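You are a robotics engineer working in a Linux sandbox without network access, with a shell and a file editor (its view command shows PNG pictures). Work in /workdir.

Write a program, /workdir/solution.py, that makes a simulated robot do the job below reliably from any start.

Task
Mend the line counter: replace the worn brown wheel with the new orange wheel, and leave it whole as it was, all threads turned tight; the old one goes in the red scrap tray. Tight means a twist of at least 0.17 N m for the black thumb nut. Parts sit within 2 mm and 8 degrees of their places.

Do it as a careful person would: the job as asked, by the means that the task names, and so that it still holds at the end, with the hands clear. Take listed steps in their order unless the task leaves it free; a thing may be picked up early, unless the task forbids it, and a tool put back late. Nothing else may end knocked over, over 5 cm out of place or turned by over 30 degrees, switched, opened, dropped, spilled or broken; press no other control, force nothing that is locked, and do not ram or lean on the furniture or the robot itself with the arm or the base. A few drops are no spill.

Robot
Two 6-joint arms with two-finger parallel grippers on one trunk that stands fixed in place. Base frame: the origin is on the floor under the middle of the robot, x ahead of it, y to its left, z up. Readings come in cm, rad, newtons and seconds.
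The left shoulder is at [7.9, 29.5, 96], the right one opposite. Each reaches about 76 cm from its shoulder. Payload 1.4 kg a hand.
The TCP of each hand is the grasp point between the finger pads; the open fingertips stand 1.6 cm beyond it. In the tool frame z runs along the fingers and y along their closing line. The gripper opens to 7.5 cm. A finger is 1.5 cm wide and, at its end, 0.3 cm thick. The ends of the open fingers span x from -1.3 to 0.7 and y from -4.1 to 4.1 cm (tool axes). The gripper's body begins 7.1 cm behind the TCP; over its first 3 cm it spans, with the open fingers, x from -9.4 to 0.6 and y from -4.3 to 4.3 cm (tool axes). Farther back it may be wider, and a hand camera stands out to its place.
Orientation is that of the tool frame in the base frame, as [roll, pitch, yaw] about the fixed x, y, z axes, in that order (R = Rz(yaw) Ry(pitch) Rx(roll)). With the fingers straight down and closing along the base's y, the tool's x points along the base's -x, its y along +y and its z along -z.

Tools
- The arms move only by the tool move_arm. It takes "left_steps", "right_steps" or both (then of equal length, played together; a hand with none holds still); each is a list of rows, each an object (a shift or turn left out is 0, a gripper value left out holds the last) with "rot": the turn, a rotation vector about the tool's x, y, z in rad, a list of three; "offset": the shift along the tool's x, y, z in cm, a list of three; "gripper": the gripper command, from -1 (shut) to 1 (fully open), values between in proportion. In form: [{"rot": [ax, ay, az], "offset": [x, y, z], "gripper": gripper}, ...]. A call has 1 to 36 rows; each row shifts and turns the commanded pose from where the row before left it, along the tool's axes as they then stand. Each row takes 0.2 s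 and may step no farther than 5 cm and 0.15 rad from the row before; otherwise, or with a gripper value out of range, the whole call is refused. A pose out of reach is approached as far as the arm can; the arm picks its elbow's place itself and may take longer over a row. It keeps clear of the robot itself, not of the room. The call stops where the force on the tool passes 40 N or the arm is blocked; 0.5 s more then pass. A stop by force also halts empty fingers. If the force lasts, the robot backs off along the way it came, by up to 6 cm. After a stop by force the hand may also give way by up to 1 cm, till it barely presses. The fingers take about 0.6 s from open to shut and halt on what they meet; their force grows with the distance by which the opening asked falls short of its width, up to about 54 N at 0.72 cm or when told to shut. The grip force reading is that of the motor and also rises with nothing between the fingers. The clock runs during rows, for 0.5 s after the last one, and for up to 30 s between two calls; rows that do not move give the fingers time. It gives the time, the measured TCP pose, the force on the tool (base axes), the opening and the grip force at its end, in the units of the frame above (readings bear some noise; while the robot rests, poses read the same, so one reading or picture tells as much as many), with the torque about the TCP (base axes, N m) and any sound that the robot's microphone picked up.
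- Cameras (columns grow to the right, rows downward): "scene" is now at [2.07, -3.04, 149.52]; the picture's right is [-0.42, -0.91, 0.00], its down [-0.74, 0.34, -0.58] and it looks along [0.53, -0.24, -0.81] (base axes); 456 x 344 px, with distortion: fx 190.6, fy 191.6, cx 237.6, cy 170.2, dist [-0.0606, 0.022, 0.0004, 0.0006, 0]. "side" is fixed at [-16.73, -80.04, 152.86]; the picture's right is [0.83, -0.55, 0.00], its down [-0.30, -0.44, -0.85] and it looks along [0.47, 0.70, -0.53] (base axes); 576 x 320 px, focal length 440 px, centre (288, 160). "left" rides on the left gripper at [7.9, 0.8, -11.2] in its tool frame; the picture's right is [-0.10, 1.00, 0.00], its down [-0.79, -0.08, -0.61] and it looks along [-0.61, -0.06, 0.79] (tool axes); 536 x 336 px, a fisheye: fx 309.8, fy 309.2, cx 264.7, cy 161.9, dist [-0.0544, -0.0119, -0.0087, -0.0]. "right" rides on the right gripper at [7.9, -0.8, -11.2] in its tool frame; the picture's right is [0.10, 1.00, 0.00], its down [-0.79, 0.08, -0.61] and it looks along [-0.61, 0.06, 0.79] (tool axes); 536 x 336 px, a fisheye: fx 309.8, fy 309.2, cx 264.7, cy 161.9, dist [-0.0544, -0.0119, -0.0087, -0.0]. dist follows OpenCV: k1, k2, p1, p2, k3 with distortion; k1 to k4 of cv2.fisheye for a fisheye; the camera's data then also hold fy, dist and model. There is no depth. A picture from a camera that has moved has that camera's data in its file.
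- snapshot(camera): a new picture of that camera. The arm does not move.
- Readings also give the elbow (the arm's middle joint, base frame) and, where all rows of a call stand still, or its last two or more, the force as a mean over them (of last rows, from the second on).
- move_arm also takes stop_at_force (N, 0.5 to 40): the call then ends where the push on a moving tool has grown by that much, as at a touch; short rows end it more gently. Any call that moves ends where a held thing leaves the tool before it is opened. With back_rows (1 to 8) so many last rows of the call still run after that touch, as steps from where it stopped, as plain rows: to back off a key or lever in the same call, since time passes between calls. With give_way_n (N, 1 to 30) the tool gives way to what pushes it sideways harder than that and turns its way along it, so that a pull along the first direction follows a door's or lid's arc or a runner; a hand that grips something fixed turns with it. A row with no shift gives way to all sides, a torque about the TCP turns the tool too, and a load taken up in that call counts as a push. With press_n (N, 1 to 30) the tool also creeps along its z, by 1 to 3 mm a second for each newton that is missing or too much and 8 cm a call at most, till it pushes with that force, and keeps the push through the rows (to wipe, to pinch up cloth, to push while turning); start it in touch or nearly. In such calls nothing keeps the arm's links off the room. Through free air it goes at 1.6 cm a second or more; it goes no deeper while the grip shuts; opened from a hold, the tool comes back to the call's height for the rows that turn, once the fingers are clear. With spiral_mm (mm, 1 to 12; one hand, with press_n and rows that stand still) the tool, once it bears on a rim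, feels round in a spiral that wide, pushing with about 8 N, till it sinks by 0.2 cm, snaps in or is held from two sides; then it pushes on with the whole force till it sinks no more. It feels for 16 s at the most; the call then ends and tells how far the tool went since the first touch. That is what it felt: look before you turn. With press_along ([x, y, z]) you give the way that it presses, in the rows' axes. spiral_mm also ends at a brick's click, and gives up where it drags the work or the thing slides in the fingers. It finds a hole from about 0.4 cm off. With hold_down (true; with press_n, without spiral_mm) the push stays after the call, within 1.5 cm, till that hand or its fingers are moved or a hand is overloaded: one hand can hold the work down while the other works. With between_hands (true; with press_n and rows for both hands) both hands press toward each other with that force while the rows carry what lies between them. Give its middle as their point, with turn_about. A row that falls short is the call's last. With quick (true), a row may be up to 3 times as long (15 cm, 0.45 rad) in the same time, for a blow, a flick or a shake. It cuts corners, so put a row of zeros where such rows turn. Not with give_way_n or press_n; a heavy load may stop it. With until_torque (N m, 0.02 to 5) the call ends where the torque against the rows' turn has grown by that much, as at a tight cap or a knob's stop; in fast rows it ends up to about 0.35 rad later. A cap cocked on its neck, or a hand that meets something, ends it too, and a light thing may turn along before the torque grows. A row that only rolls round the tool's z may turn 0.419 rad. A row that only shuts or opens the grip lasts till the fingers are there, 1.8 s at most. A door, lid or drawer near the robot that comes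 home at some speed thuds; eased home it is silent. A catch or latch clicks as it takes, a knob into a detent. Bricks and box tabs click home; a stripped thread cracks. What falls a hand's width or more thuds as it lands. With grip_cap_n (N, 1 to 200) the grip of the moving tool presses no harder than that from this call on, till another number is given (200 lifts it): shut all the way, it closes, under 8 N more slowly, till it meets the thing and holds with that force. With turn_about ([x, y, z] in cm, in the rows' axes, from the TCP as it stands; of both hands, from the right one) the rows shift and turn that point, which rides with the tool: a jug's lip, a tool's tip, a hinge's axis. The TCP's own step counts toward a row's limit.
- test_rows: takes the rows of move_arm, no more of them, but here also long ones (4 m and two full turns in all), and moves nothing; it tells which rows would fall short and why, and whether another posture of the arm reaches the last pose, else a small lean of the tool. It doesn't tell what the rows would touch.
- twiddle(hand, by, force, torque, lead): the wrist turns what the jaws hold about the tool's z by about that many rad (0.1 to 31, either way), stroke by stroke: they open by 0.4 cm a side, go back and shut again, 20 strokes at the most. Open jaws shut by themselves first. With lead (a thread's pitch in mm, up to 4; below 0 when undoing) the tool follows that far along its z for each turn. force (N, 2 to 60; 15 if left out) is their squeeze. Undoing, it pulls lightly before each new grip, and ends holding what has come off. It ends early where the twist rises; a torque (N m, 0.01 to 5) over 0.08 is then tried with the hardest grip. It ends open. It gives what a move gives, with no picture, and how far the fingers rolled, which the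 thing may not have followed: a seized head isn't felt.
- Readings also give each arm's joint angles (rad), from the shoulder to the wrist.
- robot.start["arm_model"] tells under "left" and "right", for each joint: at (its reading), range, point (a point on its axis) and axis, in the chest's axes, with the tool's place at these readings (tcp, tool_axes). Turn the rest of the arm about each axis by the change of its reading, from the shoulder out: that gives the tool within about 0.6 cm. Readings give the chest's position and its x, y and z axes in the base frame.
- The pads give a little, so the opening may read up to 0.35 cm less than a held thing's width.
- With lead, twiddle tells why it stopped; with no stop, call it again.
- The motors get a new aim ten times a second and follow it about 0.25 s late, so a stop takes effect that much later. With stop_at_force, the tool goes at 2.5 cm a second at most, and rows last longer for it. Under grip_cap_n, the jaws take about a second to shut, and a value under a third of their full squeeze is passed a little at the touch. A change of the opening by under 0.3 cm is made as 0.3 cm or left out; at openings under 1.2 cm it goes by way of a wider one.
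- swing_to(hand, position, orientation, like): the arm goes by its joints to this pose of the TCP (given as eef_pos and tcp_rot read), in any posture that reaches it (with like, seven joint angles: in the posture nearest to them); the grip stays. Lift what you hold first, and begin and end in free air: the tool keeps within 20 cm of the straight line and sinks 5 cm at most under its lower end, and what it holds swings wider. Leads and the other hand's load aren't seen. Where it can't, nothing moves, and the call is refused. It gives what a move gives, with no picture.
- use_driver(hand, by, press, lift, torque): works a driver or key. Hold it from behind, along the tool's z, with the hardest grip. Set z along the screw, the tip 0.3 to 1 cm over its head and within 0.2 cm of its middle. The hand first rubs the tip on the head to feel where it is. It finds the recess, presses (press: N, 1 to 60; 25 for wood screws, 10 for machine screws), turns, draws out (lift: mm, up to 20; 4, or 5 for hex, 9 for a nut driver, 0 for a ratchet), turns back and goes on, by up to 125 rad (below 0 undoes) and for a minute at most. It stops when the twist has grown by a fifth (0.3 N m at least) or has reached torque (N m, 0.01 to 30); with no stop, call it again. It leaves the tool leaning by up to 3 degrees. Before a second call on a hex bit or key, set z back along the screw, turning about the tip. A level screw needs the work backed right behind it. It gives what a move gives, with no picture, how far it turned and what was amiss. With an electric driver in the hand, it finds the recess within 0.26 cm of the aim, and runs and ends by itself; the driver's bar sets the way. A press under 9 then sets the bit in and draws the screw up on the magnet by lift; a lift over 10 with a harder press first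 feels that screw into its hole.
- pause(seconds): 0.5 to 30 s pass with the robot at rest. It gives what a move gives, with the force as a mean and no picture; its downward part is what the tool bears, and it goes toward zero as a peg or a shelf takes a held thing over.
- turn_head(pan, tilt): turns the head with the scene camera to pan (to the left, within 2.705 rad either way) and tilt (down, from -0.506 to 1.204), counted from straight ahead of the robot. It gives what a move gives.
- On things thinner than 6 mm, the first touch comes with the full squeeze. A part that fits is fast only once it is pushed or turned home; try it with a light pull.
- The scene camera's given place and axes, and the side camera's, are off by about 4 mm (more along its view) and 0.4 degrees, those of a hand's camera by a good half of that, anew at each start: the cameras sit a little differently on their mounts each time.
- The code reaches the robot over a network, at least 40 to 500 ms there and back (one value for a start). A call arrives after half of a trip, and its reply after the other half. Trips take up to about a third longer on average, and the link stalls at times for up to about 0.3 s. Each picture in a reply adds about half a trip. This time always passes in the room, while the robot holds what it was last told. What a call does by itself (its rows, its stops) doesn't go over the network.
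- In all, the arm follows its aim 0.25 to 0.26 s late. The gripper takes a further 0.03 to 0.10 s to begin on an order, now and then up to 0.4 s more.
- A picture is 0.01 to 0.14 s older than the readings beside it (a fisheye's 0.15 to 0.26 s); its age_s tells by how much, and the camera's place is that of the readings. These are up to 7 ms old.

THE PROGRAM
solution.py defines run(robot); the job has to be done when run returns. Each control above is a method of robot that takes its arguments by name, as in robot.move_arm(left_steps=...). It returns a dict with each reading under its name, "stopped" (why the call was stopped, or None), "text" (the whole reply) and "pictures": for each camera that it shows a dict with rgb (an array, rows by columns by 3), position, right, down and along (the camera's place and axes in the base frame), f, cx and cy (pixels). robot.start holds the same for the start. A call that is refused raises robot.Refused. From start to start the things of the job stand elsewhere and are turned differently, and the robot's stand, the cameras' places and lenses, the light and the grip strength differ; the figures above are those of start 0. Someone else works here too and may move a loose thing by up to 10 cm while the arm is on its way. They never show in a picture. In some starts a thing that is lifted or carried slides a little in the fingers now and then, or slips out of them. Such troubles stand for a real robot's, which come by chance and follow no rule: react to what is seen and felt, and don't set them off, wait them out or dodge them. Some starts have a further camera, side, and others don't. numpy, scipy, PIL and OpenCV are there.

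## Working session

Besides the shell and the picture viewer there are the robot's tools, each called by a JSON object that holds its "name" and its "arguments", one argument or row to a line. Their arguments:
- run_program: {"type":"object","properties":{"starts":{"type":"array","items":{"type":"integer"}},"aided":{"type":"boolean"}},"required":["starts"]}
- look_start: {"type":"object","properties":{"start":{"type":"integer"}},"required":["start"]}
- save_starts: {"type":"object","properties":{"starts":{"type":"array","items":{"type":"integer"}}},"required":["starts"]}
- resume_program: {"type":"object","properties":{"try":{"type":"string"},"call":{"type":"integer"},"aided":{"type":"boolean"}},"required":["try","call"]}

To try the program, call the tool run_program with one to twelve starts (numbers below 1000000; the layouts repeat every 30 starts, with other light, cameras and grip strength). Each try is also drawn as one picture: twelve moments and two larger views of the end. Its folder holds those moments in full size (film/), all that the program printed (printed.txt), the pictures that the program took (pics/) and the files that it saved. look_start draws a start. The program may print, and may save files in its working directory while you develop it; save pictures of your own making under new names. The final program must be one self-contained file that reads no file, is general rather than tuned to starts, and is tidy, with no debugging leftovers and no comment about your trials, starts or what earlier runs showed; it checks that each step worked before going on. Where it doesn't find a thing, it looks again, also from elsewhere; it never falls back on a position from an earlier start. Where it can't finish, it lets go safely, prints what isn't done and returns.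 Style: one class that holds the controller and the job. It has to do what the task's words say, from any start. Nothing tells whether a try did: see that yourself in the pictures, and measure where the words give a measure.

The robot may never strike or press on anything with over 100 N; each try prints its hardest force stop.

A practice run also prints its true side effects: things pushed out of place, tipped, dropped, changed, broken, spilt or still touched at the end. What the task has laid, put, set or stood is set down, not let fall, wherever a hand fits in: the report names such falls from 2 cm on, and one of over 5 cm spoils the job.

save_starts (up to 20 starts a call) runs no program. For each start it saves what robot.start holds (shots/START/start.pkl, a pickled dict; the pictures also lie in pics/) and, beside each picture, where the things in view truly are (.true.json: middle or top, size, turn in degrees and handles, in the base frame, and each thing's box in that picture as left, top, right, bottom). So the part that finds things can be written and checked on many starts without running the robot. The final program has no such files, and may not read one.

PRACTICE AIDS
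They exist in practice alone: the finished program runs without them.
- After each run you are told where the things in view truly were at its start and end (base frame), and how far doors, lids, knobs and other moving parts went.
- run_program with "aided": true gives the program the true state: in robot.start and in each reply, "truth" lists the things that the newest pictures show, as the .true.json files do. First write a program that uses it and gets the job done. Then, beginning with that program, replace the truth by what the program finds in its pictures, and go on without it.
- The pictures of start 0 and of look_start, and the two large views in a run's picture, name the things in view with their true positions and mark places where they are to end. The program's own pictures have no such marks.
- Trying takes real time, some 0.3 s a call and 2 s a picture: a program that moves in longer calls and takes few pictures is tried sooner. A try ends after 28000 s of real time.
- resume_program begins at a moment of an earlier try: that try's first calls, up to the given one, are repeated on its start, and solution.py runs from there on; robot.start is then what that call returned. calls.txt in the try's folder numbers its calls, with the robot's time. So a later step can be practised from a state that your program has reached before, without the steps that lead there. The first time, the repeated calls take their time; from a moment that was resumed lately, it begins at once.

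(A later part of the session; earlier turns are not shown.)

{"name": "run_program", "arguments": {
  "starts": [13,18,19,21,23,24,25,26,29,36,44,67],
  "aided": true
}}

```text
start 13: the program ran to its end; ended at 956 s after 524 calls; force stops 0; side effects: none; picture: runs/022_start13/film.png
truly, at the start (base frame, cm): new orange wheel middle [44.1, 25.3, 74.8], turned -27.0 degrees; brass counter gear middle [51.5, 9.5, 78.9], turned -90.0 degrees; dial bridge middle [51.5, 9.5, 81.0], turned -90.0 degrees; black thumb nut middle [51.5, 15.3, 81.3], turned -90.0 degrees; black thumb nut middle [51.5, 3.7, 81.3], turned -90.0 degrees; worn brown wheel middle [51.5, 9.5, 76.6], turned -90.0 degrees; scrap tray top [47.8, -8.3, 74.4], turned 108.0 degrees; red scrap tray middle [47.8, -8.3, 75.5], turned 108.0 degrees
truly, at the end (base frame, cm): new orange wheel middle [44.1, 25.3, 74.8], turned -27.0 degrees; brass counter gear middle [51.5, 9.5, 78.9], turned -90.0 degrees; dial bridge middle [51.5, 9.5, 81.0], turned -90.0 degrees; black thumb nut middle [51.7, 15.2, 82.7], turned 80.0 degrees; black thumb nut middle [51.5, 3.7, 81.3], turned -90.0 degrees; worn brown wheel middle [51.5, 9.5, 76.6], turned -90.0 degrees; scrap tray top [47.8, -8.3, 74.4], turned 108.0 degrees; red scrap tray middle [47.8, -8.3, 75.5], turned 108.0 degrees; green t-shirt middle [59.9, -48.5, 74.2], its own corners (two of the hem, then the upper outer ends) [[33.9, -66.8, 74.2], [33.9, -30.3, 74.3], [72.6, -21.1, 74.3], [72.6, -76.0, 74.3]], the middle of its top edge [82.3, -48.5, 74.2], 100% lying open
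[89] Trying again: the fingers missed the left nut.
[135] Trying again: the left nut does not stay where it was seen.
[179] Trying again: the left nut does not stay where it was seen.
[229] Trying again: the left nut does not stay where it was seen.
[279] Trying again: the left nut does not stay where it was seen.
[329] Trying again: the left nut does not stay where it was seen.
[371] Trying again: the left nut does not stay where it was seen.
[421] Trying again: the left nut does not stay where it was seen.
[471] Trying again: the left nut does not stay where it was seen.
[521] Trying again: the left nut does not stay where it was seen.
[521] Giving up: the left nut could not be brought to the table. Not done: left nut to the table, right nut to the table, bridge to the table, gear to the table, spacer to the table, old wheel to the tray, new wheel to the seat, spacer to the seat, gear to the seat, bridge to the seat, left nut to the seat, right nut to the seat

start 18: the program ran to its end; ended at 1272 s after 712 calls; force stops 0; side effects: none; picture: runs/022_start18/film.png
truly, at the start (base frame, cm): new orange wheel middle [39.2, 9.4, 74.8], turned -21.0 degrees; brass counter gear middle [46.5, -0.5, 78.9], turned -90.0 degrees; dial bridge middle [46.5, -0.5, 81.0], turned -90.0 degrees; black thumb nut middle [46.5, 5.3, 81.3], turned -90.0 degrees; black thumb nut middle [46.5, -6.3, 81.3], turned -90.0 degrees; worn brown wheel middle [46.5, -0.5, 76.6], turned -90.0 degrees; scrap tray top [37.8, -13.8, 74.4], turned -62.0 degrees; red scrap tray middle [37.8, -13.8, 75.5], turned -62.0 degrees
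truly, at the end (base frame, cm): new orange wheel middle [46.5, -0.5, 76.6], turned -41.0 degrees; white spacer middle [46.5, -0.5, 77.9], turned -90.0 degrees; brass counter gear middle [46.5, -0.5, 78.9], turned -90.0 degrees; dial bridge middle [46.5, -0.5, 81.0], turned -90.0 degrees; black thumb nut middle [46.5, 5.3, 81.3], turned -20.0 degrees; black thumb nut middle [46.5, -6.3, 81.3], turned -60.0 degrees; worn brown wheel middle [37.5, -14.0, 75.2], turned -90.0 degrees; scrap tray top [37.8, -13.8, 74.4], turned -62.0 degrees; red scrap tray middle [37.8, -13.8, 75.5], turned -62.0 degrees
[121] Trying again: the fingers missed the right nut.
[711] Done: the new wheel is in, both nuts are tight and the old wheel lies in the tray.

start 19: the program ran to its end; ended at 1525 s after 947 calls; force stops 0; side effects: none; picture: runs/022_start19/film.png
truly, at the start (base frame, cm): new orange wheel middle [39.9, 20.4, 74.8], turned 42.0 degrees; dial bridge middle [51.5, 4.5, 81.0], turned -90.0 degrees; black thumb nut middle [51.5, 10.3, 81.3], turned -90.0 degrees; black thumb nut middle [51.5, -1.3, 81.3], turned -90.0 degrees; worn brown wheel middle [51.5, 4.5, 76.6], turned -90.0 degrees; scrap tray top [49.4, -16.9, 74.4], turned -96.0 degrees; red scrap tray middle [49.4, -16.9, 75.5], turned -96.0 degrees
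truly, at the end (base frame, cm): new orange wheel middle [51.5, 4.5, 76.6], turned 43.0 degrees; white spacer middle [51.5, 4.5, 77.9], turned -91.0 degrees; brass counter gear middle [51.5, 4.5, 78.9], turned -91.0 degrees; dial bridge middle [51.5, 4.5, 81.0], turned -90.0 degrees; black thumb nut middle [51.5, 10.3, 81.3], turned -44.0 degrees; black thumb nut middle [51.5, -1.3, 81.3], turned -22.0 degrees; worn brown wheel middle [49.2, -17.1, 75.2], turned -90.0 degrees; scrap tray top [49.4, -16.9, 74.4], turned -96.0 degrees; red scrap tray middle [49.4, -16.9, 75.5], turned -96.0 degrees
[946] Done: the new wheel is in, both nuts are tight and the old wheel lies in the tray.

start 21: the program ran to its end; ended at 1245 s after 671 calls; force stops 0; side effects: none; picture: runs/022_start21/film.png
truly, at the start (base frame, cm): new orange wheel middle [34.7, 2.4, 74.8], turned 91.0 degrees; dial bridge middle [46.5, 4.5, 81.0], turned -90.0 degrees; black thumb nut middle [46.5, 10.3, 81.3], turned -90.0 degrees; black thumb nut middle [46.5, -1.3, 81.3], turned -90.0 degrees; worn brown wheel middle [46.5, 4.5, 76.6], turned -90.0 degrees; scrap tray top [45.6, -15.5, 74.4], turned -96.0 degrees; red scrap tray middle [45.6, -15.5, 75.5], turned -96.0 degrees; leaflet middle [67.5, 1.7, 87.3], turned -97.0 degrees
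truly, at the end (base frame, cm): new orange wheel middle [46.5, 4.5, 76.6], turned 91.0 degrees; brass counter gear middle [46.5, 4.5, 78.9], turned -90.0 degrees; dial bridge middle [46.5, 4.5, 81.0], turned -90.0 degrees; black thumb nut middle [46.5, 10.3, 81.3], turned -91.0 degrees; black thumb nut middle [46.5, -1.3, 81.3], turned -20.0 degrees; worn brown wheel middle [45.5, -15.5, 75.2], turned -91.0 degrees; scrap tray top [45.7, -15.4, 74.4], turned -96.0 degrees; red scrap tray middle [45.7, -15.4, 75.5], turned -96.0 degrees; green t-shirt middle [54.9, -53.5, 74.2], its own corners (two of the hem, then the upper outer ends) [[28.9, -71.8, 74.2], [28.9, -35.3, 74.3], [67.6, -26.1, 74.3], [67.6, -81.0, 74.3]], the middle of its top edge [77.3, -53.5, 74.2], 100% lying open
[670] Done: the new wheel is in, both nuts are tight and the old wheel lies in the tray.

start 23: the program ran to its end; ended at 1448 s after 693 calls; force stops 0; side effects: none; picture: runs/022_start23/film.png
truly, at the start (base frame, cm): new orange wheel middle [35.1, -2.4, 74.8], turned -47.0 degrees; brass counter gear middle [46.5, -5.5, 78.9], turned -90.0 degrees; dial bridge middle [46.5, -5.5, 81.0], turned -90.0 degrees; black thumb nut middle [46.5, 0.3, 81.3], turned -90.0 degrees; black thumb nut middle [46.5, -11.3, 81.3], turned -90.0 degrees; worn brown wheel middle [46.5, -5.5, 76.6], turned -90.0 degrees; scrap tray top [42.5, -20.0, 74.4], turned -105.0 degrees; red scrap tray middle [42.5, -20.0, 75.5], turned -105.0 degrees; leaflet middle [66.4, -7.7, 87.3], turned -77.0 degrees
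truly, at the end (base frame, cm): new orange wheel middle [46.5, -5.6, 76.6], turned -47.0 degrees; brass counter gear middle [46.5, -5.5, 78.9], turned -90.0 degrees; dial bridge middle [46.5, -5.5, 81.0], turned -90.0 degrees; black thumb nut middle [46.5, 0.3, 81.3], turned 47.0 degrees; black thumb nut middle [46.5, -11.3, 81.3], turned -43.0 degrees; worn brown wheel middle [42.2, -20.2, 75.2], turned -91.0 degrees; scrap tray top [42.5, -20.0, 74.4], turned -105.0 degrees; red scrap tray middle [42.5, -20.0, 75.5], turned -105.0 degrees
[104] Trying again: the left nut came down on something.
[111] Trying again: the left nut came down on something.
[118] Trying again: the left nut came down on something.
[692] Done: the new wheel is in, both nuts are tight and the old wheel lies in the tray.

start 24: the program ran to its end; ended at 1224 s after 638 calls; force stops 0; side effects: none; picture: runs/022_start24/film.png
truly, at the start (base frame, cm): new orange wheel middle [43.4, 12.5, 74.8], turned 167.0 degrees; dial bridge middle [46.5, -0.5, 81.0], turned -90.0 degrees; black thumb nut middle [46.5, 5.3, 81.3], turned -90.0 degrees; black thumb nut middle [46.5, -6.3, 81.3], turned -90.0 degrees; worn brown wheel middle [46.5, -0.5, 76.6], turned -90.0 degrees; scrap tray top [37.7, -16.3, 74.4], turned -116.0 degrees; red scrap tray middle [37.7, -16.3, 75.5], turned -116.0 degrees; leaflet middle [68.5, -0.1, 87.3], turned -95.0 degrees
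truly, at the end (base frame, cm): new orange wheel middle [46.5, -0.5, 76.6], turned 167.0 degrees; brass counter gear middle [46.5, -0.5, 78.9], turned 12.0 degrees; dial bridge middle [46.5, -0.5, 81.0], turned -90.0 degrees; black thumb nut middle [46.5, 5.3, 81.3], turned -42.0 degrees; black thumb nut middle [46.5, -6.3, 81.3], turned -48.0 degrees; worn brown wheel middle [37.3, -16.3, 75.2], turned -92.0 degrees; scrap tray top [37.7, -16.3, 74.4], turned -116.0 degrees; red scrap tray middle [37.7, -16.3, 75.5], turned -116.0 degrees
[353] Trying again: the gear left the fingers.
[637] Done: the new wheel is in, both nuts are tight and the old wheel lies in the tray.

start 25: the program ran to its end; ended at 1391 s after 733 calls; force stops 0; side effects: none; picture: runs/022_start25/film.png
truly, at the start (base frame, cm): new orange wheel middle [37.0, 6.2, 74.8], turned 36.0 degrees; brass counter gear middle [51.5, 4.5, 78.9], turned -90.0 degrees; dial bridge middle [51.5, 4.5, 81.0], turned -90.0 degrees; black thumb nut middle [51.5, 10.3, 81.3], turned -90.0 degrees; black thumb nut middle [51.5, -1.3, 81.3], turned -90.0 degrees; worn brown wheel middle [51.5, 4.5, 76.6], turned -90.0 degrees; scrap tray top [44.2, -12.4, 74.4], turned -56.0 degrees; red scrap tray middle [44.2, -12.4, 75.5], turned -56.0 degrees
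truly, at the end (base frame, cm): new orange wheel middle [51.5, 4.5, 76.6], turned 36.0 degrees; white spacer middle [51.5, 4.5, 77.9], turned -92.0 degrees; brass counter gear middle [51.5, 4.5, 78.9], turned -90.0 degrees; dial bridge middle [51.5, 4.5, 81.0], turned -90.0 degrees; black thumb nut middle [51.5, 10.3, 81.3], turned -50.0 degrees; black thumb nut middle [51.5, -1.3, 81.3], turned -49.0 degrees; worn brown wheel middle [43.8, -12.4, 75.2], turned -71.0 degrees; scrap tray top [44.2, -12.2, 74.4], turned -57.0 degrees; red scrap tray middle [44.2, -12.2, 75.5], turned -57.0 degrees
[732] Done: the new wheel is in, both nuts are tight and the old wheel lies in the tray.

start 26: the program ran to its end; ended at 1042 s after 635 calls; force stops 0; side effects: none; picture: runs/022_start26/film.png
truly, at the start (base frame, cm): new orange wheel middle [38.2, 9.5, 74.8], turned -121.0 degrees; brass counter gear middle [46.5, -5.5, 78.9], turned -90.0 degrees; dial bridge middle [46.5, -5.5, 81.0], turned -90.0 degrees; black thumb nut middle [46.5, 0.3, 81.3], turned -90.0 degrees; black thumb nut middle [46.5, -11.3, 81.3], turned -90.0 degrees; worn brown wheel middle [46.5, -5.5, 76.6], turned -90.0 degrees; scrap tray top [43.7, -27.0, 74.4], turned -79.0 degrees; red scrap tray middle [43.7, -27.0, 75.5], turned -79.0 degrees
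truly, at the end (base frame, cm): new orange wheel middle [46.5, -5.5, 76.6], turned -125.0 degrees; brass counter gear middle [46.5, -5.5, 78.9], turned -89.0 degrees; dial bridge middle [46.5, -5.5, 81.0], turned -90.0 degrees; black thumb nut middle [46.5, 0.3, 81.3], turned -34.0 degrees; black thumb nut middle [46.5, -11.3, 81.3], turned -46.0 degrees; worn brown wheel middle [43.5, -27.1, 75.2], turned -90.0 degrees; scrap tray top [43.7, -27.0, 74.4], turned -79.0 degrees; red scrap tray middle [43.7, -27.0, 75.5], turned -79.0 degrees
[288] Trying again: the new wheel left the fingers.
[634] Done: the new wheel is in, both nuts are tight and the old wheel lies in the tray.

start 29: the program ran to its end; ended at 1040 s after 611 calls; force stops 0; side effects: none; picture: runs/022_start29/film.png
truly, at the start (base frame, cm): new orange wheel middle [35.3, 6.9, 74.8], turned 176.0 degrees; dial bridge middle [46.5, -5.5, 81.0], turned -90.0 degrees; black thumb nut middle [46.5, 0.3, 81.3], turned -90.0 degrees; black thumb nut middle [46.5, -11.3, 81.3], turned -90.0 degrees; worn brown wheel middle [46.5, -5.5, 76.6], turned -90.0 degrees; scrap tray top [43.1, -21.4, 74.4], turned 6.0 degrees; red scrap tray middle [43.1, -21.4, 75.5], turned 6.0 degrees; leaflet middle [70.6, -7.3, 87.3], turned -90.0 degrees
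truly, at the end (base frame, cm): new orange wheel middle [46.5, -5.5, 76.6], turned 177.0 degrees; brass counter gear middle [46.5, -5.5, 78.9], turned -70.0 degrees; dial bridge middle [46.5, -5.5, 81.0], turned -90.0 degrees; black thumb nut middle [46.5, 0.3, 81.3], turned -3.0 degrees; black thumb nut middle [46.5, -11.3, 81.3], turned -96.0 degrees; worn brown wheel middle [42.9, -21.5, 75.2], turned -150.0 degrees; scrap tray top [43.1, -21.4, 74.4], turned 6.0 degrees; red scrap tray middle [43.1, -21.4, 75.5], turned 6.0 degrees
[610] Done: the new wheel is in, both nuts are tight and the old wheel lies in the tray.

start 36: the program ran to its end; ended at 1508 s after 855 calls; force stops 0; side effects: none; picture: runs/022_start36/film.png
truly, at the start (base frame, cm): new orange wheel middle [33.1, 10.8, 74.8], turned 26.0 degrees; brass counter gear middle [47.4, 4.3, 78.9], turned -45.0 degrees; dial bridge middle [47.4, 4.3, 81.0], turned -45.0 degrees; black thumb nut middle [43.3, 8.4, 81.3], turned -45.0 degrees; black thumb nut middle [51.5, 0.2, 81.3], turned -45.0 degrees; worn brown wheel middle [47.4, 4.3, 76.6], turned -45.0 degrees; scrap tray top [62.6, -9.0, 74.4], turned -142.0 degrees; leaflet middle [62.4, 18.5, 87.3], turned -44.0 degrees; red scrap tray middle [62.6, -9.0, 75.5], turned -142.0 degrees
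truly, at the end (base frame, cm): new orange wheel middle [47.4, 4.3, 76.6], turned 27.0 degrees; brass counter gear middle [47.4, 4.2, 78.9], turned -45.0 degrees; dial bridge middle [47.4, 4.3, 81.0], turned -45.0 degrees; black thumb nut middle [43.3, 8.4, 81.3], turned 0.0 degrees; black thumb nut middle [51.5, 0.2, 81.3], turned -46.0 degrees; worn brown wheel middle [62.3, -8.9, 75.2], turned -40.0 degrees; scrap tray top [62.7, -9.0, 74.4], turned -142.0 degrees; leaflet middle [62.4, 18.5, 87.3], turned -44.0 degrees
[854] Done: the new wheel is in, both nuts are tight and the old wheel lies in the tray.

start 44: the program ran to its end; ended at 2064 s after 1331 calls; force stops 2, the hardest at 58 N; side effects: none; picture: runs/022_start44/film.png
truly, at the start (base frame, cm): new orange wheel middle [41.8, 19.5, 74.8], turned 149.0 degrees; brass counter gear middle [51.5, 4.5, 78.9], turned -90.0 degrees; dial bridge middle [51.5, 4.5, 81.0], turned -90.0 degrees; black thumb nut middle [51.5, 10.3, 81.3], turned -90.0 degrees; black thumb nut middle [51.5, -1.3, 81.3], turned -90.0 degrees; worn brown wheel middle [51.5, 4.5, 76.6], turned -90.0 degrees; scrap tray top [49.6, -13.2, 74.4], turned 178.0 degrees; red scrap tray middle [49.6, -13.2, 75.5], turned 178.0 degrees
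truly, at the end (base frame, cm): new orange wheel middle [51.5, 4.5, 76.6], turned 149.0 degrees; white spacer middle [51.5, 4.5, 77.9], turned -91.0 degrees; brass counter gear middle [51.5, 4.5, 78.9], turned -90.0 degrees; dial bridge middle [51.4, 4.5, 81.0], turned -90.0 degrees; black thumb nut middle [36.7, 24.3, 75.3], turned -16.0 degrees; black thumb nut middle [49.0, 23.2, 74.7], turned -63.0 degrees; worn brown wheel middle [49.4, -13.5, 75.2], turned -90.0 degrees; scrap tray top [49.7, -13.2, 74.4], turned 178.0 degrees; red scrap tray middle [49.7, -13.2, 75.5], turned 178.0 degrees
[544] Trying again: the hand ran into something.
[622] Trying again: the hand ran into something.
[862] Trying again: the fingers missed the left nut.
[908] Trying again: the fingers missed the left nut.
[978] Trying again: the left nut does not stay where it was seen.
[1048] Trying again: the left nut does not stay where it was seen.
[1118] Trying again: the left nut does not stay where it was seen.
[1188] Trying again: the left nut does not stay where it was seen.
[1258] Trying again: the left nut does not stay where it was seen.
[1328] Trying again: the left nut does not stay where it was seen.
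[1328] Giving up: the left nut could not be brought to the seat. Not done: left nut to the seat, right nut to the seat

start 67: the program ran to its end; ended at 1330 s after 737 calls; force stops 0; side effects: none; picture: runs/022_start67/film.png
truly, at the start (base frame, cm): new orange wheel middle [53.9, 11.6, 74.8], turned -29.0 degrees; dial bridge middle [46.5, -0.5, 81.0], turned -90.0 degrees; black thumb nut middle [46.5, 5.3, 81.3], turned -90.0 degrees; black thumb nut middle [46.5, -6.3, 81.3], turned -90.0 degrees; worn brown wheel middle [46.5, -0.5, 76.6], turned -90.0 degrees; scrap tray top [39.5, -14.1, 74.4], turned -56.0 degrees; red scrap tray middle [39.5, -14.1, 75.5], turned -56.0 degrees; leaflet middle [71.4, -6.6, 87.3], turned -90.0 degrees
truly, at the end (base frame, cm): new orange wheel middle [46.5, -0.5, 76.6], turned -49.0 degrees; white spacer middle [46.5, -0.5, 77.9], turned -91.0 degrees; brass counter gear middle [46.5, -0.5, 78.9], turned -90.0 degrees; dial bridge middle [46.5, -0.5, 81.0], turned -90.0 degrees; black thumb nut middle [46.5, 5.3, 81.3], turned -31.0 degrees; black thumb nut middle [46.5, -6.3, 81.3], turned -53.0 degrees; worn brown wheel middle [39.1, -14.3, 75.2], turned -90.0 degrees; scrap tray top [39.5, -14.1, 74.4], turned -56.0 degrees; red scrap tray middle [39.5, -14.1, 75.5], turned -56.0 degrees
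[736] Done: the new wheel is in, both nuts are tight and the old wheel lies in the tray.
```

```bash
cd /workdir && ls && wc -l dev/*.py
```

```text
dev
pics
runs
shots
show_truth.py
solution.py
start0
    36 dev/base0.py
     2 dev/base1.py
    44 dev/bundle.py
    20 dev/cam.py
   127 dev/ex.py
    52 dev/fing.py
    99 dev/harness.py
   866 dev/job.py
    35 dev/kin.py
   372 dev/lib.py
    54 dev/model.py
    14 dev/sheet.py
     8 dev/show.py
   201 dev/vis.py
  1930 total
```

```bash
cd /workdir && sed -n 1,420p dev/job.py
```

```text
# ---------------------------------------------------------------- the robot and its job

MOUNTS = {'left': frame((7.94, 0.8, -11.1), (-0.497, -0.547, 1.602)),
          'right': frame((7.93, -0.8, -11.1), (-0.534, -0.483, 1.415))}
FINGERTIP = np.array([0.2, 0, 1.65])
FRICTION = np.array([4, 14, 15, 10, 8, 6]) * 1e-3  # how far a joint's aim must lead before it moves
DITHER = np.array([5, 15, -17, 13, 9, 8]) * 1e-3
# Doubt about the counter's place, the joints' zeros, and what comes and goes with the posture.
DOUBT = np.r_[1.5, 1.5, 1.5, 0.01, 0.01, 0.08, 0.01, 0.02, 0.02, 0.03, 0.03, 0.07, [0.005] * 6]
ELBOW = 0.8  # with a straighter elbow the joints' friction makes the hand hard to place
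BODY_FRONT, BODY_TOP = 17, 89  # a hand's camera must not get behind and under this edge of the robot
TABLE_GUESS = (45, 0, 74)
CELL = 0.4
GRID = np.stack(np.meshgrid(np.arange(-26, 30, CELL), np.arange(-44, 44, CELL), indexing='ij'), -1)
TILTS = np.radians((20, 25, 15, 30, 10, 35, 5, 40, 0))  # fingers that lean away from the robot reach farther
LOWEST = 4.5  # travel stays above whatever may lie loose on the table
PITCH, THREAD_START, MOST_TURNS = 0.1, 7.2, 10  # the thread takes a nut at that height
NUT_GRIP, TIGHT = 38, 0.36  # N, and N m as read: the wrist's friction is part of it
PECKS = [(0, 0)] * 4 + [(0.15, 0), (-0.15, 0), (0, 0.15), (0, -0.15), (0.3, 0), (-0.3, 0)]
STEPS = [('left nut', 'table'), ('right nut', 'table'), ('bridge', 'table'), ('gear', 'table'), ('spacer', 'table'),
         ('old wheel', 'tray'), ('new wheel', 'seat'), ('spacer', 'seat'), ('gear', 'seat'), ('bridge', 'seat'),
         ('left nut', 'seat'), ('right nut', 'seat')]


def pinch(height, tilt):
    """The tool's pose that puts the fingertips at this height over the origin, leaning by tilt."""
    return frame((0, 0, height), (0, np.pi - tilt, 0)) @ frame(-FINGERTIP)


def raised(pose, height):
    return frame((0, 0, height)) @ pose


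class Mender:
    """Controller and job. A try at a step that fails raises InterruptedError, giving up raises RuntimeError."""

    def __init__(self, robot):
        self.robot, self.now = robot, robot.start
        self.arms = [self.describe_arm(side) for side in MOUNTS]
        self.arm = None
        self.counter = frame(TABLE_GUESS)
        self.shapes = {'stand': stand(), **{name: shape(name) for name in PARTS}}
        self.edges = {name: edge_points(solids) for name, solids in self.shapes.items()}
        self.seated = {name for name in PARTS if name not in ('new wheel', 'tray')}
        self.where = {'stand': np.eye(4), **{name: frame(PARTS[name].seat) for name in self.seated}}
        self.load = None
        self.free, self.backdrop = None, np.zeros((0, 3))
        self.spots = {}

    def describe_arm(self, side):
        model, chest = self.now['arm_model'][side], frame(self.now['chest position'], np.transpose(self.now['chest axes']))
        real = np.diff(model['range'])[:, 0] > 0
        axes = np.array(model['axis'])[real] @ chest[:3, :3].T
        tool = chest @ frame(model['tcp'], np.transpose(model['tool_axes']))
        arm = SimpleNamespace(side=side, home=np.array(model['at'])[real], limits=np.array(model['range'])[real].T,
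                              points=apply(chest, np.array(model['point'])[real]), axes=axes / norm(axes, axis=1)[:, None],
                              home_pose=frame(tool[:3, 3], turn_of(tool)), real=real, mount=MOUNTS[side], calibrated=False,
                              error=np.zeros(18), doubt=np.diag(DOUBT ** 2), bias=np.zeros(3))
        arm.last_seen, arm.band = arm.home, FRICTION
        self.resync(arm)
        return arm

    # ------------------------------------------------------------ moving

    def reading(self, arm):
        return frame(self.now[arm.side + '_eef_pos'], Rotation.from_euler('xyz', self.now[arm.side + '_tcp_rot']).as_matrix())

    def felt(self, what):
        return self.now[f'{self.arm.side}_{what}']

    def resync(self, arm):
        """After a stop the robot takes the measured pose as its command."""
        arm.command = arm.aim = self.reading(arm)
        arm.joints, arm.lead = np.array(self.now[arm.side + '_joint angles'])[arm.real], np.zeros(6)

    def play(self, postures, rest=0, gap=None, **options):
        """Commands the arm through these joint angles and then holds still for some rows."""
        arm, rows = self.arm, []
        limits = (14, 0.44) if options.get('quick') else (4.9, 0.148)
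        for joints in postures:
            goal = frame(arm.bias) @ forward(arm, np.clip(joints, arm.limits[0] + 0.03, arm.limits[1] - 0.03))[0]
            for pose in line(arm.command, goal, *limits):
                step = inv(arm.command) @ pose
                rows.append({'offset': step[:3, 3].round(2).tolist(), 'rot': turn_of(step).round(4).tolist()})
                arm.command = arm.command @ frame(rows[-1]['offset'], rows[-1]['rot'])
        rows += [{} for _ in range(rest)]
        if gap is not None:
            rows[0]['gripper'] = 2 * gap / 7.5 - 1
        for first in range(0, len(rows), 36):
            self.now = self.robot.move_arm(**{arm.side + '_steps': rows[first:first + 36]}, **options)
            stopped = self.now['stopped'] or ''
            short = any('out of reach' in key for key in self.now)
            if short and not stopped:
                with suppress(self.robot.Refused):
                    self.now = self.robot.swing_to(hand=arm.side, position=self.felt('eef_pos'), orientation=self.felt('tcp_rot'),
                                                   like=self.felt('joint angles'))
            if short or stopped:
                self.resync(arm)
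                break
        if self.load and not self.grips(self.load.width):
            raise InterruptedError(f'the {self.unload()} left the fingers')
        if 'passed its limit' in stopped or 'blocked' in stopped:
            raise InterruptedError('the hand ran into something')

    def follow(self, poses, rest=0, **options):
        """Leads the arm through read poses, each joint ahead by what its friction takes."""
        arm, postures = self.arm, []
        for pose in poses:
            joints = solve(arm, pose, arm.joints)[0]
            arm.lead = np.clip(arm.lead + FRICTION * (joints - arm.joints) / 0.0003, -arm.band, arm.band)
            arm.joints, arm.aim = joints, pose
            postures.append(joints + arm.lead)
        self.play(postures, rest, **options)

    def glide(self, *poses, step=2.5, rest=2, **options):
        """Takes the tool along straight lines through true poses."""
        path = [self.arm.aim]
        for pose in poses:
            path += line(path[-1], self.to_read(self.arm, pose), step, 0.1)
        self.follow(path[1:], rest, **options)

    def settle(self, pose):
        """Comes to rest within about a millimetre: a fading shake frees the joints, and what is left over is offset."""
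        arm = self.arm
        goal, arm.band = self.to_read(arm, pose), FRICTION
        if norm((goal - arm.aim)[:3, 3]) > 0.8:
            self.glide(pose, step=1.5, rest=0)
        elif norm(self.miss(goal)) < 0.08:
            return
        arm.joints, arm.aim, arm.lead = solve(arm, goal, arm.joints)[0], goal, np.zeros(6)
        for _ in range(4):
            shake = np.linspace(1.8, 0.6, 8) * (1, -1, 1, -1, 1, -1, 1, -1)
            self.play([arm.joints + DITHER * size for size in (*shake, 0)], rest=1)
            miss = self.miss(goal)
            arm.bias += 0.7 * np.clip(miss, -0.6, 0.6)
            if norm(miss * (1, 1, 0.5)) < 0.12:
                break

    def descend(self, pose, heights=(0.6, 0.3, 0)):
        """Comes down in stages to these heights over a pose; each stage tells how much lead the joints really need."""
        def lag():
            return arm.joints - solve(arm, self.reading(arm), arm.joints)[0]

        arm = self.arm
        settled, arm.band = lag(), 0.9 * FRICTION
        for height in heights:
            self.glide(raised(pose, height), step=0.2)
            arm.band = np.clip(np.abs(arm.lead) + (lag() - settled) * np.sign(arm.lead), 0.05 * FRICTION, 2.2 * FRICTION)

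    def close_in(self, pose):
        """Lowers the open fingers round a part; where they come to rest badly, they go up and come down again."""
        for _ in range(4):
            self.settle(raised(pose, 1.1))
            self.descend(pose)
            if self.arrived(pose):
                break

    def arrived(self, pose):
        return norm((apply(pose, FINGERTIP) - apply(self.true(), FINGERTIP)) * (0.6, 0.6, 1)) < 0.32

    def miss(self, goal):
        return apply(goal, FINGERTIP) - apply(self.reading(self.arm), FINGERTIP)

    def relax(self):
        """Takes the command back to where the arm is, so that it neither pushes nor pulls."""
        arm = self.arm
        arm.aim, arm.lead, arm.band = self.reading(arm), np.zeros(6), FRICTION
        arm.joints = solve(arm, arm.aim, arm.joints)[0]
        self.play([arm.joints])

    def grips(self, width):
        return self.felt('gripper_force') > 4 and abs(self.felt('finger_gap') - width) < 0.4

    def travel(self, goal, gap=None):
        """Rises as far as it takes to clear everything, crosses over and comes down."""
        start, self.arm.band = self.true(), FRICTION
        ends = [(pose, self.lowest(pose)) for pose in (start, goal)]
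        for height in np.arange(max(LOWEST, min(low for _, low in ends)), 25):
            up, over = (raised(pose, max(0, height - low)) for pose, low in ends)
            if all(self.clearance(pose, max(gap or 0, self.felt('finger_gap'))) > 1.4 for pose in line(up, over, 1.5, 0.15)):
                break
        if up[2, 3] > start[2, 3] + 0.2:
            self.glide(up, step=1.0 if self.load else 2, rest=0)
        self.glide(over, goal, step=2.5 if self.load else 3.2, rest=3, gap=gap)

    def lowest(self, pose):
        return (pose @ inv(self.load.grasp))[2, 3] if self.load else apply(pose, FINGERTIP)[2]

    def clearance(self, pose, gap, without=None):
        """The least distance of the hand at this pose, and of its load, from all that stands about."""
        carried = self.load and self.load.name
        points = np.vstack([self.backdrop] + [apply(at, self.edges[name]) for name, at in self.where.items()
                                              if name not in (without, carried)])
        bodies = [(body, pose) for body in hand(round(gap, 1))]
        if carried:
            bodies += [(body, pose @ inv(self.load.grasp)) for body in self.shapes[carried]]
        least = 3.0
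        for body, at in bodies:
            near = points[norm(points - apply(at, body.middle), axis=1) < body.radius + least]
            if len(near):
                least = min(least, (apply(inv(at), near) @ body.planes[:, :3].T + body.planes[:, 3]).max(1).min())
        return least

    def margin(self, arm, *poses):
        """How much room the joints have left at these true poses; an elbow that is nearly straight has little."""
        least = np.inf
        for read in (self.counter @ pose for pose in poses):
            if (apply(read, CAMERA)[:, ::2] < (BODY_FRONT, BODY_TOP)).all(1).any():
                return -1.0
            joints, room = solve(arm, read, arm.home)
            least = min(least, room, 0.3 * joints[2] / ELBOW)
        return least

    def use(self, arm):
        """Makes this the working arm, with the other one out of the way."""
        if arm is not self.arm:
            self.retire()
            self.arm = arm
        if not arm.calibrated:
            self.calibrate()

    def retire(self):
        if self.arm:
            self.travel(self.rest_pose(self.arm))
            self.arm = None

    def rest_pose(self, arm):
        return inv(self.counter) @ frame((27, 30 if arm.side == 'left' else -30, 0)) @ pinch(96, 0.15)

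    # ------------------------------------------------------------ where the hand truly is

    def sensitivity(self, arm, read):
        """How the errors of an arm shift and turn the tool at this read pose, and how many of them still hold there."""
        joints = solve(arm, read, arm.home)[0]
        twists = np.kron(np.eye(2), self.counter[:3, :3].T) @ about(read[:3, 3]) @ forward(arm, joints)[1]
        lasting = np.r_[np.ones(12), np.full(6, np.exp(-norm(joints - arm.last_seen) / 0.6))]
        return np.c_[about(apply(inv(self.counter), read[:3, 3])), twists, twists], lasting, joints

    def to_true(self, arm, read):
        effect, lasting, _ = self.sensitivity(arm, read)
        error, pose = effect @ (arm.error * lasting), inv(self.counter) @ read
        return frame(pose[:3, 3] + error[:3], (frame(turn=error[3:]) @ pose)[:3, :3])

    def to_read(self, arm, pose):
        read = self.counter @ pose
        for _ in range(3):
            read = read @ inv(self.to_true(arm, read)) @ pose
        return read

    def true(self):
        return self.to_true(self.arm, self.reading(self.arm))

    def picture(self, camera):
        pic = SimpleNamespace(**self.robot.snapshot(camera=camera)['pictures'][camera])
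        pic.soft = cv2.GaussianBlur(pic.rgb.astype(np.float32), (0, 0), 0.6)
        pic.tone = tone(pic.soft)
        pic.place = frame(pic.position, Rotation.from_matrix(np.transpose([pic.right, pic.down, pic.along])).as_matrix())
        return pic

    def look(self):
        """A picture of the working hand's camera. What it shows of the counter corrects the arm's errors."""
        arm, pic = self.arm, self.picture(self.arm.side)
        pic.read, pic.tool = pic.place @ inv(MOUNTS[arm.side]), inv(arm.mount)
        self.orient(pic)
        solids = self.shapes['stand'] + [body for name in self.seated for body in shape(name, self.where[name][:3, 3])]
        others = self.scene(pic, without={'stand', *self.seated})
        for wide in (False, True) if arm.error.any() else (True,):
            pose = search(pic, solids, pic.pose, others, 60, np.linspace(-0.15, 0.15, 7), (0.94, 1, 1.06)) if wide else pic.pose
            pic.counter = found = fit(pic, solids, pose, others, pose, (1, 1, 1, 0.05, 0.05, 0.05))
            if found.good > 0.7 and found.count > 80 and self.correct(pic, found) or found.share < 0.15:
                break
        self.orient(pic)
        return pic

    def orient(self, pic):
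        tool = self.to_true(self.arm, pic.read)
        pic.pose = pic.tool @ inv(tool)
        if self.load:
            self.where[self.load.name] = tool @ inv(self.load.grasp)

    def correct(self, pic, found):
        """Kalman update of the arm's errors, unless the fit lies too far from what they can explain."""
        arm, tool = self.arm, inv(found.pose) @ pic.tool
        effect, lasting, joints = self.sensitivity(arm, pic.read)
        expected, lever = self.to_true(arm, pic.read), about(tool[:3, 3])
        surprise = np.r_[(tool - expected)[:3, 3], turn_of(tool @ inv(expected))]
        noise = 3 * lever @ inv(found.information + 1e-3 * np.eye(6)) @ lever.T + np.diag(np.repeat((0.02, 0.002), 3) ** 2)
        doubt = arm.doubt * np.outer(lasting, lasting) + np.diag(DOUBT ** 2 * (1 - lasting ** 2))
        weight = inv(effect @ doubt @ effect.T + noise)
        if surprise @ weight @ surprise > 60 and not (found.good > 0.85 and found.count > 200):
            return False
        gain = doubt @ effect.T @ weight
        arm.error, arm.doubt, arm.last_seen = arm.error * lasting + gain @ surprise, doubt - gain @ effect @ doubt, joints
        return True

    def calibrate(self):
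        """Finds how the camera sits on the hand, by the open fingers, and then the counter in its picture."""
        arm = self.arm
        for back, yaw in (7, 0), (9, 0.3), (9, -0.3), (5, 0):
            self.travel(level((0, 0, 0), yaw) @ frame((-back, 0, 0)) @ pinch(14, 0.4), gap=7.5)
            pic, solids, nominal = self.picture(arm.side), fingers(self.felt('finger_gap')), inv(MOUNTS[arm.side])
            found = fit(pic, solids, search(pic, solids, nominal, [], 16), [], nominal, (0.4, 0.4, 0.4, 0.005, 0.005, 0.005))
            if found.good > 0.5:
                arm.mount = inv(found.pose)
                self.look()
                arm.calibrated = arm.error.any()
                if arm.calibrated:
                    return
        raise RuntimeError(f'the {arm.side} camera does not make out the counter')

    # ------------------------------------------------------------ where things lie

    def scene(self, pic, without=()):
        """The known solids with their poses in this hand camera's frame."""
        return [(body, pic.tool) for body in fingers(self.felt('finger_gap'))] + [
            (body, pic.pose @ at) for name, at in self.where.items() if name not in without for body in self.shapes[name]]

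    def top_view(self, pic, height, known=()):
        """The colour seen at each cell of a level grid; -1 where it is out of view or a known solid accounts for it."""
        points = apply(pic.pose, np.dstack([GRID, np.full(GRID.shape[:2], height)]))
        pixels = project(pic, points)
        seen, tones = in_view(pic, points, pixels), sample(pic.tone, pixels) - WOOD_TONE
        wood = seen & (np.abs(tones) < (0.6, 0.4, 0.25)).all(-1)
        if wood.sum() > 300:
            tones -= np.median(tones[wood], axis=0)
        colours = norm((tones[:, :, None] - TONES[:COLOURS.index('steel')]) * (1, 1, 1.4), axis=-1).argmin(-1)
        if known:
            which = cast(known, points[seen] / norm(points[seen], axis=1)[:, None])[1]
            hit = np.array([body.colour for body, _ in known] + [-1])[which]
            seen[seen] = (hit != colours[seen]) & (hit < COLOURS.index('steel'))
        return np.where(seen, colours, -1)

    @staticmethod
    def blobs(view, colours, smallest, largest):
        """Middle and direction of the long side of each patch of these colours, the largest first."""
        mask = np.isin(view, [COLOURS.index(colour) for colour in colours]).astype(np.uint8)
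        count, labels = cv2.connectedComponents(cv2.morphologyEx(mask, cv2.MORPH_OPEN, np.ones((2, 2))), connectivity=4)
        patches = sorted((GRID[labels == index] for index in range(1, count)), key=len, reverse=True)
        for cells in patches:
            if smallest < len(cells) * CELL ** 2 < largest:
                middle, size, angle = cv2.minAreaRect(cells.astype(np.float32))
                yield np.array(middle), np.radians(angle) + (np.pi / 2 if size[1] > size[0] else 0)

    def survey(self):
        """Finds the counter, the tray, the new wheel and the free part of the table with the head camera."""
        for arm in self.arms:
            self.arm = arm
            self.glide(self.rest_pose(arm), rest=0)
        self.arm = None
        for pan in 0, 0.5, -0.5:
            self.now = self.robot.turn_head(pan=pan, tilt=1.0)
            pic = self.picture('scene')
            if self.map_table(pic):
                return
        raise RuntimeError('the counter is not in sight')

    def map_table(self, pic):
        pic.pose = inv(pic.place) @ self.counter
        view = self.top_view(pic, PLATE_TOP)
        green, wood = view == COLOURS.index('green'), view == COLOURS.index('wood')
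        plates = np.where(cv2.morphologyEx(green.astype(np.uint8), cv2.MORPH_CLOSE, np.ones((15, 15))) & ~wood, COLOURS.index('green'), -1)
        for middle, direction in self.blobs(plates, ['green'], 80, 260):
            if wood[norm(GRID - middle, axis=-1) < 13].mean() > 0.3:
                break
        else:
            return False
        self.counter = self.counter @ level((*middle, 0), wrap(2 * direction - np.pi) / 2) @ frame((-0.75, 0, 0))
        pic.pose = inv(pic.place) @ self.counter
        view = self.top_view(pic, 0)
        self.free = view == COLOURS.index('wood')
        white = cv2.morphologyEx((view == COLOURS.index('white')).astype(np.uint8), cv2.MORPH_CLOSE, np.ones((9, 9)))
        depth = cv2.distanceTransform((~self.free).astype(np.uint8), cv2.DIST_L2, 3) * CELL
        leaflet = (white > 0) & (GRID[..., 0] > 7)
        self.backdrop = np.c_[GRID[leaflet], np.minimum(1.4 * depth[leaflet], 27)][::3]
        for name, area in ('tray', (40, 250)), ('new wheel', (3, 45)):
            for middle, direction in self.blobs(self.top_view(pic, PARTS[name].height / 2), [PARTS[name].colour], *area):
                if norm(middle) < 36 and self.free[norm(GRID - middle, axis=-1) < PARTS[name].radius + 4].mean() > 0.15:
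                    self.where[name] = level((*middle, 0), direction)
                    break
        return True

    def ground(self, point, name):
        """Height of the surface on which a thing would lie at this point."""
        eye = frame((-point[0], -point[1], -10))
        scene = [(body, eye @ at) for other, at in self.where.items() for body in self.shapes[other]
                 if other != name and other in ('stand', 'tray', *self.seated)]
        return max(0, round(10 - cast(scene, np.array([[0, 0, -1.0]]))[0][0], 1))

    def sight(self, pic, name, guess, spread, reach=0):
        """Fits a thing near a guessed pose; the result has its pose in the counter's frame."""
        solids, others, prior = self.shapes[name], self.scene(pic, without={name}), pic.pose @ guess
        rolls = (-0.12, -0.06, 0, 0.06, 0.12) if name in ('bridge', 'tray') else (0,)
        found = fit(pic, solids, search(pic, solids, prior, others, reach, rolls) if reach else prior, others, prior, spread)
        found.pose = inv(pic.pose) @ found.pose
        return found

    def guesses(self, pic, name):
        """Poses at which a loose thing may lie: where it last was, and wherever its colour shows in this picture."""
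        spec, known, yaw = PARTS[name], self.scene(pic, without={name}), 0.0
        if name in self.where:
            point, yaw = self.where[name][:2, 3], yaw_of(self.where[name])
            yield level((*point, self.ground(point, name)), yaw)
        colours = {'bridge': ['green', 'black'], 'old wheel': ['white']}.get(name, [spec.colour])
        area = np.pi * spec.radius ** 2
        for floor in sorted({0, PLATE_TOP, self.ground((1.8, 0), name), self.ground((0, 3.5), name)}):
            view = self.top_view(pic, floor + spec.height / 2, known)
            for middle, direction in self.blobs(view, colours, 0.2 * area, 8 * area):
                ground, turn = self.ground(middle, name), wrap(2 * (direction - yaw) + np.pi * (name == 'bridge')) / 2
                if abs(ground - floor) < 0.6 and norm(self.backdrop[:, :2] - middle, axis=1).min(initial=9) > 0.8:
                    yield level((*middle, ground), yaw + turn)

    def spot(self, pic, name):
        """Looks for a loose thing in this picture, and notes its place if it shows."""
        if self.on_seat(pic, name):
            return True
        best, pose = 0.55, None
        for guess in islice(self.guesses(pic, name), 16):
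            found = self.sight(pic, name, guess, (2, 2, 0.12, 0.01, 0.01, 0.3), reach=24)
```

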